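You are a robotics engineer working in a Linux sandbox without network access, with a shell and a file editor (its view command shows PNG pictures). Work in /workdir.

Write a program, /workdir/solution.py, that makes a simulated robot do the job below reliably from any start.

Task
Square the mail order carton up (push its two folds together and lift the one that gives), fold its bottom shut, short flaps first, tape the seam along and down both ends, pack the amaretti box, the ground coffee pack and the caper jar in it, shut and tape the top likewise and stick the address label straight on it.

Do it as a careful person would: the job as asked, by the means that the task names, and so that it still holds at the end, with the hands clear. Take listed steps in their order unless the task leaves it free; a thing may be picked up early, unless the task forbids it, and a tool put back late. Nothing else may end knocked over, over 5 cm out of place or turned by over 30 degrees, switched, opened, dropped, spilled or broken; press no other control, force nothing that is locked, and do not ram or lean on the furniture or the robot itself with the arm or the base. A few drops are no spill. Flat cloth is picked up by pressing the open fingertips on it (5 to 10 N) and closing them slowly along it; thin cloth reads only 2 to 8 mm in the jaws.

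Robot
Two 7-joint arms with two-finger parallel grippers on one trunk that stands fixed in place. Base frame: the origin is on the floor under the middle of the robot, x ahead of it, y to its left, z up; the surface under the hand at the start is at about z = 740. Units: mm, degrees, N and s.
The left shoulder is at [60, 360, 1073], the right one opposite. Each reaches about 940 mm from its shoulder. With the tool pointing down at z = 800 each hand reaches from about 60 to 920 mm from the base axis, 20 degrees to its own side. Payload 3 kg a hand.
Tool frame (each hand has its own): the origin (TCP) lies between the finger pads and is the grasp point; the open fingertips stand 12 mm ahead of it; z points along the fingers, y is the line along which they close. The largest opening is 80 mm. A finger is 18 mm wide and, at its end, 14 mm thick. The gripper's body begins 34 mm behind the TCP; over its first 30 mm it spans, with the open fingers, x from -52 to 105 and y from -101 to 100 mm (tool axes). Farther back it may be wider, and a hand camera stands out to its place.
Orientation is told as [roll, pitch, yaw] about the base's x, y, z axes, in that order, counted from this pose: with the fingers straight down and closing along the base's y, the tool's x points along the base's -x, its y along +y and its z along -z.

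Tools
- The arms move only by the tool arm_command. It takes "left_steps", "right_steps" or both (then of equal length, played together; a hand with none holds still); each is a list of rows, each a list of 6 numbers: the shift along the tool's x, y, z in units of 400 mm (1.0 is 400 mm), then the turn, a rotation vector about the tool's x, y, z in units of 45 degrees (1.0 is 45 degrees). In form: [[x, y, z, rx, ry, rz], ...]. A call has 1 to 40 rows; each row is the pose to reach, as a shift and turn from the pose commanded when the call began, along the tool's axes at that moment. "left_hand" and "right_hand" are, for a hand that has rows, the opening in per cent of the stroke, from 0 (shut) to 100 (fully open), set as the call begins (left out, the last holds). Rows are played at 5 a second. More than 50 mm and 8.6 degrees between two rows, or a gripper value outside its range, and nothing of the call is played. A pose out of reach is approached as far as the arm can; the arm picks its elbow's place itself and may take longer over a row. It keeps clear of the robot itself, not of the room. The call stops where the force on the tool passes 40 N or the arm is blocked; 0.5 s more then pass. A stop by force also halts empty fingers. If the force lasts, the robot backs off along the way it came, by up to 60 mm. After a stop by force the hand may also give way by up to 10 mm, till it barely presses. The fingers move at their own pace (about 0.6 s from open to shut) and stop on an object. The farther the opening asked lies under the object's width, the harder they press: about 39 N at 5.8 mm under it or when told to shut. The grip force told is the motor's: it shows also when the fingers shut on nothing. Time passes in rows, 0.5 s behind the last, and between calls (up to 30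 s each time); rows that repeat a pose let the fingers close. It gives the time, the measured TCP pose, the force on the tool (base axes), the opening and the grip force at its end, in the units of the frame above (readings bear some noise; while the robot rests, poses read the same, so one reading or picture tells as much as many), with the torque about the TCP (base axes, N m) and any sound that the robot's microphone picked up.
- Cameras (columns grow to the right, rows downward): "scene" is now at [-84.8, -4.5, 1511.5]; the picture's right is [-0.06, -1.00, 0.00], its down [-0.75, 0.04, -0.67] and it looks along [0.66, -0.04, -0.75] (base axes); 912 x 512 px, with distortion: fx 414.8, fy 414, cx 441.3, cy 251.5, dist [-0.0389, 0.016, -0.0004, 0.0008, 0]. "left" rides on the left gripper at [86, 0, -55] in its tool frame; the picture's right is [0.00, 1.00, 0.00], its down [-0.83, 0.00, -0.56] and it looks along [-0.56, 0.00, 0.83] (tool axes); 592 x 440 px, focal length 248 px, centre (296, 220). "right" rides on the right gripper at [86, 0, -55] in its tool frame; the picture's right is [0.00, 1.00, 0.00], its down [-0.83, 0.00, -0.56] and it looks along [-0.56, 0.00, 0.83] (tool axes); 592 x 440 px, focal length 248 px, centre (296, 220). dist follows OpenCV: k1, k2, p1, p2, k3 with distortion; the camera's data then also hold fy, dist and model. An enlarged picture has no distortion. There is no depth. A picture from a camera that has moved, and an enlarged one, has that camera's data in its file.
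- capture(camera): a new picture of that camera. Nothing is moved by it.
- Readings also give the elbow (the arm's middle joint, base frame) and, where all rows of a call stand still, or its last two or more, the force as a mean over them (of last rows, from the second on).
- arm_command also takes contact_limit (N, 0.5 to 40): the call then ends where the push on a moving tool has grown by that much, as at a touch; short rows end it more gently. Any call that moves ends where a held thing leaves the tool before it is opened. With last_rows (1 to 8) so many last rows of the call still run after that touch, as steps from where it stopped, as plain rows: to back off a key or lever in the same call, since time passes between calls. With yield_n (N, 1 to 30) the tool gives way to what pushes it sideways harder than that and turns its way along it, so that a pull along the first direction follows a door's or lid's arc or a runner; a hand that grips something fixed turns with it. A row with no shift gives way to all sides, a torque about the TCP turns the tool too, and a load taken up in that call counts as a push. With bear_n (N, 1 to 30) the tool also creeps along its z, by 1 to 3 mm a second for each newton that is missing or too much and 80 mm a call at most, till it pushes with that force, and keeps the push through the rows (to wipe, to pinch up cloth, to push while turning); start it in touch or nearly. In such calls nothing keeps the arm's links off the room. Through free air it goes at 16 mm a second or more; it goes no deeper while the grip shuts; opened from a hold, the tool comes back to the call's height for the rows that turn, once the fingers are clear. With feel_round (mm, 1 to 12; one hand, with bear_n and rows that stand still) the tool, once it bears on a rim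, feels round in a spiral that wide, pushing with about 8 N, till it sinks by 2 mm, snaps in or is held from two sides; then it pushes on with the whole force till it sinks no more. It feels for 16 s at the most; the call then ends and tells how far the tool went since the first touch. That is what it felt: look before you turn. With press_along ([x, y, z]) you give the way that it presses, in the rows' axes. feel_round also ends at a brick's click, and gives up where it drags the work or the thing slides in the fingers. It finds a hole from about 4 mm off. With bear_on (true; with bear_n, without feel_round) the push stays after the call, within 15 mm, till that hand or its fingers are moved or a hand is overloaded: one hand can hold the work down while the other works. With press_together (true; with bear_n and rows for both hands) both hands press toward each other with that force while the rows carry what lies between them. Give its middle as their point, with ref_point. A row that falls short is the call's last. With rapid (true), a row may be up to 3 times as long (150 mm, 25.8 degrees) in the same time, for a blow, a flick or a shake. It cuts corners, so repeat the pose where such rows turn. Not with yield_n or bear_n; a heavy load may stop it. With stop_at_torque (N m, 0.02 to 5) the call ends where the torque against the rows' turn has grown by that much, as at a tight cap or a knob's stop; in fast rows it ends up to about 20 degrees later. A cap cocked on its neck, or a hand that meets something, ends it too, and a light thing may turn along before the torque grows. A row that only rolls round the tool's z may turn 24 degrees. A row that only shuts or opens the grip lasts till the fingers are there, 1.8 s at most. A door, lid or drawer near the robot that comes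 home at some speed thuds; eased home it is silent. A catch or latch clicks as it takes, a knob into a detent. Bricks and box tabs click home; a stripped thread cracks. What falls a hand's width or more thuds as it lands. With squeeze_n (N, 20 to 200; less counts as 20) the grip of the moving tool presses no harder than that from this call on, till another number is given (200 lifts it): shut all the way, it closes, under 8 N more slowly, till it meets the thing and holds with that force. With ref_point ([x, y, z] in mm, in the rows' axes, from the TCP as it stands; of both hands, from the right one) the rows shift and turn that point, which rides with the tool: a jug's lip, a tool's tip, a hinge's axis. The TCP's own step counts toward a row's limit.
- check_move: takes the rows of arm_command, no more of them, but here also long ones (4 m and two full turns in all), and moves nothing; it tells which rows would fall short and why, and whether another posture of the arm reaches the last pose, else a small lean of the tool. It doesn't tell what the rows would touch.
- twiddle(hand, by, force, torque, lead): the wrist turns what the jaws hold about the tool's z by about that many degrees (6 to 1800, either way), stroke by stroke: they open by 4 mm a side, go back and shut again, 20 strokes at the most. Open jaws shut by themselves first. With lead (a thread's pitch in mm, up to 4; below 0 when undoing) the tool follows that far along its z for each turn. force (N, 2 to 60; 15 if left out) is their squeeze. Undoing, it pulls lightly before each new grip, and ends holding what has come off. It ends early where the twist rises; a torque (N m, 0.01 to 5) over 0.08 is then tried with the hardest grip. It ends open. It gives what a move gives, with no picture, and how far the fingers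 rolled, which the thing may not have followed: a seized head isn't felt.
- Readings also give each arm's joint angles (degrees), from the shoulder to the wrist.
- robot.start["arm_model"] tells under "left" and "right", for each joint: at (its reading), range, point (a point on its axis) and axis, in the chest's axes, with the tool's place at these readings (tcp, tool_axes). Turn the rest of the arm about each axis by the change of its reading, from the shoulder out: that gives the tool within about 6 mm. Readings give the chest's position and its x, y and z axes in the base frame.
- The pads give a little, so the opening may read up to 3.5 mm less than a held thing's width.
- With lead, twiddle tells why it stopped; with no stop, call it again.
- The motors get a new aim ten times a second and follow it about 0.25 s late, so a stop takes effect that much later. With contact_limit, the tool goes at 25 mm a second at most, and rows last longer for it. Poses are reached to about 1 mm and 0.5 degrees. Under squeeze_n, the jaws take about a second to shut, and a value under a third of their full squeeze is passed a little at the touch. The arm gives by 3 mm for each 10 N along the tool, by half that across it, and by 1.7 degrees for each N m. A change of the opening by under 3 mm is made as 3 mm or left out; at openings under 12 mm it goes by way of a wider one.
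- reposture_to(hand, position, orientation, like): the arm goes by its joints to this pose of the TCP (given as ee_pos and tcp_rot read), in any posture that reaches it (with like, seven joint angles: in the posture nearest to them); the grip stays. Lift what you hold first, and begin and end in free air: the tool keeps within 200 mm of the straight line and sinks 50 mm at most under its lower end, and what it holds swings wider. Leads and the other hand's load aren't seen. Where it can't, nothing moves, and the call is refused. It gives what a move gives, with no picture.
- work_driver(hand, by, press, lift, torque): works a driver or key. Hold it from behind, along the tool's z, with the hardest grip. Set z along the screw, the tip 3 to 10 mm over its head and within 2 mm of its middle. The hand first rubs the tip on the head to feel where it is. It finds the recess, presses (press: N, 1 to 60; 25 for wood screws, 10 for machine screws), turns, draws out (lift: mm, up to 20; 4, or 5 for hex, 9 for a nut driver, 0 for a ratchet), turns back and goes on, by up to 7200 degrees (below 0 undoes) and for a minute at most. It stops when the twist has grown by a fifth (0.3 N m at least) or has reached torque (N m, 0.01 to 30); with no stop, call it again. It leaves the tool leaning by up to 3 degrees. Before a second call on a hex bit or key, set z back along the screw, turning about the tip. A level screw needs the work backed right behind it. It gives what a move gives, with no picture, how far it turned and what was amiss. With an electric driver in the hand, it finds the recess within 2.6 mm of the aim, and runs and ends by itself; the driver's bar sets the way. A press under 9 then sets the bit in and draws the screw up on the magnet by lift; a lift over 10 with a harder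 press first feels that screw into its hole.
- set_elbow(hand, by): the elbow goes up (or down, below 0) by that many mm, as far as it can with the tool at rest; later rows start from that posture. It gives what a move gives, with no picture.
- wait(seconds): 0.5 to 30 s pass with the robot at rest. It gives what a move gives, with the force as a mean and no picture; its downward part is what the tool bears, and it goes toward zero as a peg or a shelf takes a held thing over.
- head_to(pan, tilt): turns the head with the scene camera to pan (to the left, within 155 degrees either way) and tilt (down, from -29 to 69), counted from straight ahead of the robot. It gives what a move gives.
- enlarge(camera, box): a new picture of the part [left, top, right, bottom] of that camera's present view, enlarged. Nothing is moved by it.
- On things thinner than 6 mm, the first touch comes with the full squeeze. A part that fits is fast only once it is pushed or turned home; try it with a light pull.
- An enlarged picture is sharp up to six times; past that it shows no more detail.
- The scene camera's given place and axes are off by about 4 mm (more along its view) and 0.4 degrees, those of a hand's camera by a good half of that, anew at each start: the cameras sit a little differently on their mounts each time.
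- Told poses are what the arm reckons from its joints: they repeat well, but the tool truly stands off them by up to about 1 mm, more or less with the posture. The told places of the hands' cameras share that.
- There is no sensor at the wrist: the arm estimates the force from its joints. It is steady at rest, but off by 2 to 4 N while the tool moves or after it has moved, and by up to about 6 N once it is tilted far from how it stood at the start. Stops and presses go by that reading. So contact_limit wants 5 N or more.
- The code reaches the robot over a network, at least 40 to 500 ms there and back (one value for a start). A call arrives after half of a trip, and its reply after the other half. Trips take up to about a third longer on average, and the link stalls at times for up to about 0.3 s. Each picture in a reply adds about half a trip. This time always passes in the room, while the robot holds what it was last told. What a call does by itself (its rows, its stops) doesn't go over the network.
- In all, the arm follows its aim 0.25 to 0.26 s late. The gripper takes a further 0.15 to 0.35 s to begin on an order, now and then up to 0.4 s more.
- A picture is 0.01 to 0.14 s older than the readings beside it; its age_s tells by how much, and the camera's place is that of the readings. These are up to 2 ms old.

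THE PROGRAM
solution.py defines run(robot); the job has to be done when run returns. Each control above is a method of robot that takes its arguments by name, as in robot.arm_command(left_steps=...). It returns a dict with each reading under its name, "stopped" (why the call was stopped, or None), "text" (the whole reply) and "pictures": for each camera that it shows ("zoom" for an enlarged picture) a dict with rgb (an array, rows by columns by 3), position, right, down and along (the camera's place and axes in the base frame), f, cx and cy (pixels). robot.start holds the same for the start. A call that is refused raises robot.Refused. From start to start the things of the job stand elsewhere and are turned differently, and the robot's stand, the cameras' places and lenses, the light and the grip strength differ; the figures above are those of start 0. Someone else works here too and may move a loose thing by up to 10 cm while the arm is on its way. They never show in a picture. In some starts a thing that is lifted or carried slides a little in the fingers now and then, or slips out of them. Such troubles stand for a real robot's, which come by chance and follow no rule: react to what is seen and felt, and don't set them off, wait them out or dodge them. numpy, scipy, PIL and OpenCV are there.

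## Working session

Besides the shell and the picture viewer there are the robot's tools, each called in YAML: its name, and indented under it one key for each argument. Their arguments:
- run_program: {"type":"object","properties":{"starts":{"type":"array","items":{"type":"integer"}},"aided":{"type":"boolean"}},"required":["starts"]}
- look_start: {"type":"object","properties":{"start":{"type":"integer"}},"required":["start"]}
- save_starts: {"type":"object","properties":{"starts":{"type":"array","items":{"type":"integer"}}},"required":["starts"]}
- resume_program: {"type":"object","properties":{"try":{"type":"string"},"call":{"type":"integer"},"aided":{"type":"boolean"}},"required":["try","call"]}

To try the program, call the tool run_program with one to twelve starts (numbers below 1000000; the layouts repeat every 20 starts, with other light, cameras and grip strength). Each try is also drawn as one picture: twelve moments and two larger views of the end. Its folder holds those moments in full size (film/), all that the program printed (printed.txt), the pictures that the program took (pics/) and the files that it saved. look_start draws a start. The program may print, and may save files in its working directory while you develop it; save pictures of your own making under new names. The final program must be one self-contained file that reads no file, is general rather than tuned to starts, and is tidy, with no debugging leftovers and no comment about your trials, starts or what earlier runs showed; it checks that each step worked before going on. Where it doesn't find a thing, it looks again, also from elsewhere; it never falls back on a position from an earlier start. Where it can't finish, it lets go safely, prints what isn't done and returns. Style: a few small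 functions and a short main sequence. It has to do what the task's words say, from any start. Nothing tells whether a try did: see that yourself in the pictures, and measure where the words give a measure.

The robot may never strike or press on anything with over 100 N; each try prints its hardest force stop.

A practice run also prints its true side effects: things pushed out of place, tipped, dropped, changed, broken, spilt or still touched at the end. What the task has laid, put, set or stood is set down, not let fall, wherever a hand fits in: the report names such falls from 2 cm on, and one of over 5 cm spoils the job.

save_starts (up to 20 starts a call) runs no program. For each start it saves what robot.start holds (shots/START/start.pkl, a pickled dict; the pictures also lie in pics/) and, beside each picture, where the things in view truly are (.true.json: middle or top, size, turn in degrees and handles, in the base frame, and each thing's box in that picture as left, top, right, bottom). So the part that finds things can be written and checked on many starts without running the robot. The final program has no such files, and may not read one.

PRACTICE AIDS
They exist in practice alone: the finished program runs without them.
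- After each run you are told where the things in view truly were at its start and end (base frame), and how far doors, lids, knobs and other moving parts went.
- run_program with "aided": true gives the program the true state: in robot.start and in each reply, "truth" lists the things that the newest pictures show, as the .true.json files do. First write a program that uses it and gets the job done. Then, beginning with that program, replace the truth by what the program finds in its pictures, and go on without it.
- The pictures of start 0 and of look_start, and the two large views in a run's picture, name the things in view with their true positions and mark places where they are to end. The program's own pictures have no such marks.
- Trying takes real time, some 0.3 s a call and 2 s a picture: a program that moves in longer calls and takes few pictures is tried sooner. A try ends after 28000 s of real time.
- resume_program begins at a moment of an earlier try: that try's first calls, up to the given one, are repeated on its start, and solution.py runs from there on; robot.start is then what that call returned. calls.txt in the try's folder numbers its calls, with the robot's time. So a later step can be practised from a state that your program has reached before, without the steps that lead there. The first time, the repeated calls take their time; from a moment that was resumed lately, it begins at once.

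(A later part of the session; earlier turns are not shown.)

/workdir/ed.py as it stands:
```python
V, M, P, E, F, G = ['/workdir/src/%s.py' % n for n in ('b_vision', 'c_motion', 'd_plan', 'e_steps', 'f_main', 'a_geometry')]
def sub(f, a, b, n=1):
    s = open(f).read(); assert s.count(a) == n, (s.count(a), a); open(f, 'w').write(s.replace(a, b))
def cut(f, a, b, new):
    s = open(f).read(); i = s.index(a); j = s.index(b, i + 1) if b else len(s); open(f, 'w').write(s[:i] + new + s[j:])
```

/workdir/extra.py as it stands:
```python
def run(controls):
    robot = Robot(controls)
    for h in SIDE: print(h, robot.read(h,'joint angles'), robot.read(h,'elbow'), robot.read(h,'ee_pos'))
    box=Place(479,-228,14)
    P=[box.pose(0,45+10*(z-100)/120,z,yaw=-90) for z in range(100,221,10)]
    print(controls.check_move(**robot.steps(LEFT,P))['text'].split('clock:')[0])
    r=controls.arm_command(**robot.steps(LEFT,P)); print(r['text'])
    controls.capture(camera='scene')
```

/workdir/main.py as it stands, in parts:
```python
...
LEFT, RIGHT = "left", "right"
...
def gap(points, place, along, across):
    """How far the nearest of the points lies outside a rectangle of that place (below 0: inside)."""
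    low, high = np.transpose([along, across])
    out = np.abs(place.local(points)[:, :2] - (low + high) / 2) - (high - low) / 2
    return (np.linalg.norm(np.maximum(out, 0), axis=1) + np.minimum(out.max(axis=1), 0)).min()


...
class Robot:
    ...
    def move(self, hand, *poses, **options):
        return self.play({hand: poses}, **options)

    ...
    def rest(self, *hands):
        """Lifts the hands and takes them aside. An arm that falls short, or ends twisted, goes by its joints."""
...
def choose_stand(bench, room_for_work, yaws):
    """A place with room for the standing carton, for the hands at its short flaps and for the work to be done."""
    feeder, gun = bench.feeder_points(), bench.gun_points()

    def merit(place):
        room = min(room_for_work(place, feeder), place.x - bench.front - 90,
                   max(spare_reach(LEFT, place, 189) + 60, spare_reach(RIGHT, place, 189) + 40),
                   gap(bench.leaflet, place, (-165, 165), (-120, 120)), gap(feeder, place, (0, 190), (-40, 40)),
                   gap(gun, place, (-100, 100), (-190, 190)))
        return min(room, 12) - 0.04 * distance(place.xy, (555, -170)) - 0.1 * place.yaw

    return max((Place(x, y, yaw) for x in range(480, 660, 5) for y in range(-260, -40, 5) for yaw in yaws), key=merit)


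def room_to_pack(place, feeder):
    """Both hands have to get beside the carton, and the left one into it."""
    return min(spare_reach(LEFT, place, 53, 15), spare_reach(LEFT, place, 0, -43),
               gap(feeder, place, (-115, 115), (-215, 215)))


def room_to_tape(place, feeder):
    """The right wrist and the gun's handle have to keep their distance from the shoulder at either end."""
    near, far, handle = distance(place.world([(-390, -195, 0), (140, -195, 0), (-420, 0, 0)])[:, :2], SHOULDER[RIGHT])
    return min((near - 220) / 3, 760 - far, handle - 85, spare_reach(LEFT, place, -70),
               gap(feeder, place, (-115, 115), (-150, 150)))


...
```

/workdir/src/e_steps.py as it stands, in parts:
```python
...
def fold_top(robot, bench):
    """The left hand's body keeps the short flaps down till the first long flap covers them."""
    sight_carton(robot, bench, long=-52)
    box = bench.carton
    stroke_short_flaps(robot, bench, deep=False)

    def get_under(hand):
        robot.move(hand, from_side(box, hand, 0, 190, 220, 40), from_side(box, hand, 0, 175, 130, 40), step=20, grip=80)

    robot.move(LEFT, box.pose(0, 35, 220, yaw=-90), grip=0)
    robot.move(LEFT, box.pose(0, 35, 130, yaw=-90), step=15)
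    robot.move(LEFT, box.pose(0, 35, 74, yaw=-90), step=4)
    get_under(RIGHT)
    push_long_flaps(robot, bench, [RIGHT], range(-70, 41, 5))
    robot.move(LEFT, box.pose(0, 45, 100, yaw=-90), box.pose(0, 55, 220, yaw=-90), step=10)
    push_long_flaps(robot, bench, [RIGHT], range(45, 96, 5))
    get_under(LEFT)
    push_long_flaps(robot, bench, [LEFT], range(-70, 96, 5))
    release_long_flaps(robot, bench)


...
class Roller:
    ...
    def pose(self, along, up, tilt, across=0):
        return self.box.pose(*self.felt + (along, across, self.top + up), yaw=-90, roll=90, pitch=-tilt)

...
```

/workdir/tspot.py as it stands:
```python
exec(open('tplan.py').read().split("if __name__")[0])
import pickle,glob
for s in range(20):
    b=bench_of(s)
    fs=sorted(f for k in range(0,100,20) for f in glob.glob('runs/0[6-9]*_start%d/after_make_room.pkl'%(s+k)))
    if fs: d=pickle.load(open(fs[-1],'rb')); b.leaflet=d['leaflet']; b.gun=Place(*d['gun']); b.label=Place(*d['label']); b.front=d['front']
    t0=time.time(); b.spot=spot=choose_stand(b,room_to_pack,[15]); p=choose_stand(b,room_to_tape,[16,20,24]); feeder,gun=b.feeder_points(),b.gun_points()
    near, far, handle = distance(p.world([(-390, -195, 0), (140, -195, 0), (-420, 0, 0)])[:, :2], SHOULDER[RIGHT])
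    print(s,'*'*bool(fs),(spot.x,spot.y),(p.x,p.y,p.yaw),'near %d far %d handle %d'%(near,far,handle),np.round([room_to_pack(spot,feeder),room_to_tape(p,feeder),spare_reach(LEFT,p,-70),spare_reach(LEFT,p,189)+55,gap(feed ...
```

resume_program:
  try: "088_start41"
  call: 353

```text
start 41: the program ran to its end; ended at 753 s after 3 calls; force stops 0; side effects: parcel back top is still touched; amaretti box was let fall 3 cm into its place; ground coffee pack was let fall 3 cm into its place; picture: runs/089_start41/film.png
truly, at the start (base frame, mm): mail order carton middle [522.0, -364.0, 742.0], turned -67.0 degrees; amaretti box middle [505.0, 84.0, 765.0], turned -91.0 degrees; mail order carton inside top [476.0, -384.0, 818.0], turned -67.0 degrees; ground coffee pack middle [533.0, -123.0, 762.0], turned -57.0 degrees; caper jar middle [715.0, -117.0, 770.0], turned 78.0 degrees; address label middle [597.0, 54.0, 815.0], turned -104.0 degrees; label feeder middle [622.0, 48.0, 777.0], turned -104.0 degrees; mail order carton left bottom flap middle [425.0, -367.0, 748.0], turned to 0.0 degrees (shut 90.0, open 0.0); mail order carton front bottom flap middle [435.0, -401.0, 742.0], turned to 0.0 degrees (shut 90.0, open 0.0); mail order carton left wall middle [508.0, -332.0, 748.0], turned to 2.0 degrees (shut 90.0, open 0.0); mail order carton back bottom flap middle [494.0, -539.0, 751.0], turned to 0.0 degrees (shut 90.0, open 0.0); mail order carton back wall middle [580.0, -502.0, 751.0], turned to 178.0 degrees (shut 90.0, open 0.0); mail order carton left top flap middle [591.0, -297.0, 748.0], turned to 0.0 degrees (shut 90.0, open 0.0); mail order carton front top flap middle [608.0, -327.0, 742.0], turned to 0.0 degrees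 (shut 90.0, open 0.0); mail order carton back top flap middle [667.0, -465.0, 751.0], turned to 0.0 degrees (shut 90.0, open 0.0); red tape gun middle [566.0, -731.0, 769.0], turned 34.0 degrees
truly, at the end (base frame, mm): mail order carton middle [457.0, -157.0, 797.0], turned 16.0 degrees; amaretti box middle [422.0, -230.0, 772.0], turned -165.0 degrees; mail order carton inside top [477.0, -231.0, 748.0], turned 16.0 degrees; ground coffee pack middle [530.0, -198.0, 770.0], turned 15.0 degrees; caper jar middle [495.0, -272.0, 773.0], turned 13.0 degrees; address label middle [597.0, 54.0, 815.0], turned -104.0 degrees; mail order carton back top flap middle [497.0, -278.0, 881.0], turned to 42.8 degrees (shut 90.0, open 0.0); mail order carton front top flap middle [448.0, -128.0, 876.0], turned to -52.3 degrees (shut 90.0, open 0.0); mail order carton left top flap middle [409.0, -248.0, 853.0], turned to 83.7 degrees (shut 90.0, open 0.0); mail order carton back wall middle [504.0, -303.0, 797.0], turned to 92.5 degrees (shut 90.0, open 0.0); mail order carton right top flap middle [552.0, -211.0, 850.0], turned to 88.5 degrees (shut 90.0, open 0.0); mail order carton left wall middle [373.0, -260.0, 797.0], turned to 87.5 degrees (shut 90.0, open 0.0); mail order carton right bottom flap middle [552.0, -211.0, 745.0], turned to 89.8 degrees (shut 90.0, open 0.0); label feeder middle [622.0, 48.0, 777.0], turned -104.0 degrees; carton leaflet middle [888.0, -296.0, 873.0], turned -93.0 degrees
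truly, parts that move: mail order carton left bottom flap turns from 90 (shut) to 0 (open) degrees: 0 at the start, 0 to 172 on the way, 89.8 at the end; mail order carton front bottom flap turns from 90 (shut) to 0 (open) degrees: 0 at the start, -2.1 to 90.4 on the way, 90.1 at the end; mail order carton left wall turns from 90 (shut) to 0 (open) degrees: 2 at the start, 2 to 98.9 on the way, 87.5 at the end; mail order carton back bottom flap turns from 90 (shut) to 0 (open) degrees: 0 at the start, -10.8 to 90.4 on the way, 90 at the end; mail order carton back wall turns from 90 (shut) to 0 (open) degrees: 178 at the start, 81.1 to 178 on the way, 92.5 at the end; mail order carton left top flap turns from 90 (shut) to 0 (open) degrees: 0 at the start, -1.4 to 117.5 on the way, 83.7 at the end; mail order carton front top flap turns from 90 (shut) to 0 (open) degrees: 0 at the start, -104.3 to 2 on the way, -52.3 at the end; mail order carton back top flap turns from 90 (shut) to 0 (open) degrees: 0 at the start, -104.8 to 43 on the way, 42.8 at the end
left [ 48.2  43.9   6.1  92.4  -6.2  44.1 -18.9] [ 238.9  147.2 1244.1] [ 471.3 -195.1  816.9]
right [-104.4  -40.7   97.5  136.5   73.5   88.6 -155.8] [ 192.1 -173.  1305.2] [ 491.5 -283.8  899.4]
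left hand would fall short: row 10, 11, 12, 13 (row 10: the arm would meet the other arm; short by 6.0 mm and 0.0 degrees; no clear posture reaches the last pose from here; it does with the tool turned by [-4.0, 15.0, 0.0] degrees about the base axes)
clock: 753.0
left_ee_pos: [465.6, -176.7, 920.3]
left_tcp_rot: [0.0, 0.1, -76.0]
left_ft_force: [0.1, -1.9, -1.2]
left_ft_torque: [0.1, 0.06, -0.09]
left_opening: 0.0
left_finger_force: 12.9
left_joint angles: [46.3, 31.1, 7.7, 97.5, -5.1, 51.7, -20.0]
left_elbow: [213.2, 184.1, 1301.1]
left hand out of reach, approached as far as the arm can: row 10 (row 10: the arm would meet the other arm; short by 6.0 mm and 0.0 degrees)
right_ee_pos: [491.7, -284.3, 899.1]
right_tcp_rot: [0.5, -39.9, 103.9]
right_ft_force: [1.4, -1.3, 4.3]
right_ft_torque: [-0.13, 0.17, 0.39]
right_opening: 79.7
right_finger_force: 0.1
right_joint angles: [-104.4, -40.7, 97.5, 136.5, 73.5, 88.5, -155.9]
right_elbow: [192.8, -173.0, 1305.1]
left joints allow a turn about the tool's z of: [210.0, -10.0]
chest position: [-0.0, -0.0, 1073.0]
chest axes: [[1.0, 0.0, 0.0], [0.0, 1.0, 0.0], [0.0, 0.0, 1.0]]
head pan, tilt: [-9.9, 48.0]
```

```bash
cd /workdir && rm extra.py && python3 - <<'E'
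from ed import *
sub(E,'''    robot.move(LEFT, box.pose(0, 35, 74, yaw=-90), step=4)
''','''    robot.move(LEFT, box.pose(0, 35, 74, yaw=-90), step=4)
    robot.rest(RIGHT)
''')
sub(P,"gap(feeder, place, (-115, 115), (-215, 215)))","gap(feeder, place, (-115, 115), (-185, 185)))")
sub(P,"for x in range(480, 660, 5)","for x in range(505, 660, 5)")
sub(P,"gap(feeder, place, (-115, 115), (-150, 150)))","gap(feeder, place, (-115, 115), (-150, 150)), gap(feeder, place, (-90, -45), (0, 220)))")
E
python3 tspot.py | cut -c1-120; grep -h "   spot" runs/088*/log.txt;  grep -A12 "== turn_over" runs/088_start41/log.txt | cut -c1-250;
```

```text
0 * (550, -170) (555, -170, 24) near 262 far 705 handle 112 [15 14 70 23 63 44] limit 25 1.0s
1 * (505, -215) (555, -210, 20) near 256 far 693 handle 100 [  4  12  42 -11  31  95] limit 23 0.9s
2 * (620, -105) (620, -200, 16) near 274 far 748 handle 162 [ 12  12  15 -69 164 215] limit 28 1.0s
3 * (550, -170) (555, -170, 24) near 262 far 705 handle 112 [15 14 70 23 50 85] limit 25 1.0s
4 * (525, -180) (545, -180, 24) near 260 far 694 handle 101 [13 13 68 26 15 15] limit 24 1.0s
5 * (550, -170) (555, -170, 24) near 262 far 705 handle 112 [ 15  14  70  23 158 188] limit 25 1.0s
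6 * (550, -170) (555, -170, 24) near 262 far 705 handle 112 [15 14 70 23 87 39] limit 25 1.0s
7 * (565, -165) (570, -190, 20) near 256 far 709 handle 118 [  9  12  49 -12  86  19] limit 25 1.0s
8 * (620, -105) (620, -200, 16) near 274 far 748 handle 162 [ 12  12  15 -69 135 164] limit 28 1.0s
9 * (550, -170) (555, -170, 24) near 262 far 705 handle 112 [ 15  14  70  23  95 145] limit 25 1.0s
10 * (530, -170) (535, -230, 24) near 286 far 682 handle 100 [ 28  15  32   4 150 181] limit 20 1.0s
11 * (620, -105) (620, -200, 16) near 274 far 748 handle 162 [ 12  12  15 -69 128  53] limit 28 1.0s
12 * (550, -170) (555, -170, 24) near 262 far 705 handle 112 [ 15  14  70  23 106  38] limit 25 1.0s
13 * (550, -170) (555, -170, 24) near 262 far 705 handle 112 [ 15  14  70  23 103  94] limit 25 1.0s
14 * (525, -190) (555, -170, 24) near 262 far 705 handle 112 [12 13 70 23 31 82] limit 25 1.0s
15 * (570, -155) (575, -185, 20) near 257 far 714 handle 124 [ 13  13  50 -13  85  28] limit 26 1.0s
16 * (550, -170) (555, -170, 24) near 262 far 705 handle 112 [ 15  14  70  23  89 113] limit 25 1.0s
17 * (515, -210) (555, -210, 20) near 256 far 693 handle 100 [  6  12  42 -11  28  97] limit 23 1.0s
18 * (570, -155) (570, -190, 20) near 256 far 709 handle 118 [ 13  12  49 -12  96  29] limit 25 1.0s
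19 * (550, -170) (570, -190, 20) near 256 far 709 handle 118 [ 15  12  49 -12  28  14] limit 25 1.0s
   spot Place(x=480, y=-235, yaw=15) taping Place(x=555, y=-210, yaw=20)
   spot Place(x=565, y=-165, yaw=15) taping Place(x=570, y=-190, yaw=20)
   spot Place(x=530, y=-170, yaw=15) taping Place(x=535, y=-230, yaw=24)
   spot Place(x=510, y=-175, yaw=15) taping Place(x=555, y=-170, yaw=24)
   spot Place(x=570, y=-155, yaw=15) taping Place(x=575, y=-185, yaw=20)
   spot Place(x=525, y=-180, yaw=15) taping Place(x=545, y=-180, yaw=24)
   spot Place(x=620, y=-105, yaw=15) taping Place(x=620, y=-200, yaw=16)
   spot Place(x=620, y=-105, yaw=15) taping Place(x=620, y=-200, yaw=16)
   spot Place(x=515, y=-220, yaw=15) taping Place(x=555, y=-210, yaw=20)
   spot Place(x=570, y=-155, yaw=15) taping Place(x=570, y=-190, yaw=20)
   spot Place(x=550, y=-170, yaw=15) taping Place(x=570, y=-190, yaw=20)
== turn_over
[253] search:578 t=520 r p[ 498.4 -227.4 1209.7] r[ 0  0 27] F[ 0.7  0.  -0.4] T[-6 11 -1] o51.5 g0 e1398  
[254] picture right bbf=90 btf=0 bw=92 fbf=90 lbf=91 lw=87 rbf=90 rtf=0 rw=87 C[ 549.5 -202.   871. ] yaw 27.1 
   saw carton (547.5 -201.8 27.0) [0.]  match 0.97
[255] turn_over:1330 t=525 l p[ 405.   -73.9 1038.9] r[  0 -40 -63] F[-1.4 -0.5 -0.6] T[-2 -1 12] o80.0 g0 e1395 | r p[ 567.6 -390.1 1040.1] r[  0 -40 117] F[1.6 0.  0.4] T[-19  -4  14] o51.5 g0 e1366  
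[256] quarter_turn:1310 t=528 l p[ 440.3 -108.8  939.9] r[  0 -82 -70] F[-0.4 -0.9 -0.9] T[ 6  5 -4] o40.0 g0 e1354 | r p[ 532.  -356.6  939.7] r[  0 -82 111] F[ 0.9 -0.4  1.9] T[-45   6  20] o39.7 g0 e1287  
[257] quarter_turn:1311 t=529 l p[ 450.2 -137.1  909.5] r[  0 -82 -70] F[-0.3 -0.3 -1.4] T[-9 17 -4] o40.0 g0 e1330 | r p[ 522.1 -328.4  909.2] r[  0 -82 110] F[ 2.1 -0.7  1.8] T[-52   1  39] o39.7 g0 e1282  
[258] quarter_turn:1312 t=532 l p[ 456.5 -143.5  918.7] r[ -1 -82 -68] F[-0.1  9.9 -1.8] T[-9  8 34] o41.0 g2 e1331 | r p[ 517.8 -321.   921.1] r[  0 -82 110] F[  1.7 -12.6   0.4] T[-40 -12  55] o40.6 g2 e1291  
[259] quarter_turn:1313 t=536 l p[ 528.  -129.3  930.8] r[-89   0   7] F[-5.6 15.4 -7.5] T[61 51  8] o41.6 g3 e1302 | r p[ 577.3 -309.   936.7] r[90 -1 23] F[  6.9 -16.4   7.9] T[ -2 -14   7] o41.0 g2 e1238  
[260] quarter_turn:1316 t=538 l p[ 525.  -125.3  926.3] r[-90   0   6] F[ 0.  -1.9 -0.3] T[21 27 -1] o40.0 g0 e1298 | r p[ 579.  -314.1  922.4] r[90  0 23] F[1.5 0.5 1.3] T[-56  -4  15] o39.7 g0 e1230  
[261] quarter_turn:1317 t=540 l p[519.8 -88.3 951.3] r[-90   0   7] F[-0.2 -0.9 -1. ] T[  6  25 -13] o40.0 g0 e1323 | r p[ 586.6 -343.   952.1] r[90  0 23] F[2.4 0.3 2.8] T[-58  -4  27] o39.7 g0 e1233  
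[262] quarter_turn:1310 t=542 l p[ 431.9 -111.7  951.7] r[-90   0  27] F[ 0.2 -0.6  0.1] T[19 25 -8] o40.0 g0 e1355 | r p[ 499.7 -366.7  951.7] r[90  0  3] F[ 3.  -0.1  0. ] T[-32   9  37] o39.7 g0 e1308  
[263] quarter_turn:1311 t=543 l p[ 439.2 -141.3  922.2] r[-90   0  27] F[-0.5 -0.1 -0.7] T[-2 16  8] o40.0 g0 e1331 | r p[ 491.6 -338.5  921.5] r[90  0  3] F[ 1.3 -0.6 -0.3] T[-38   1  25] o39.7 g0 e1300  
```

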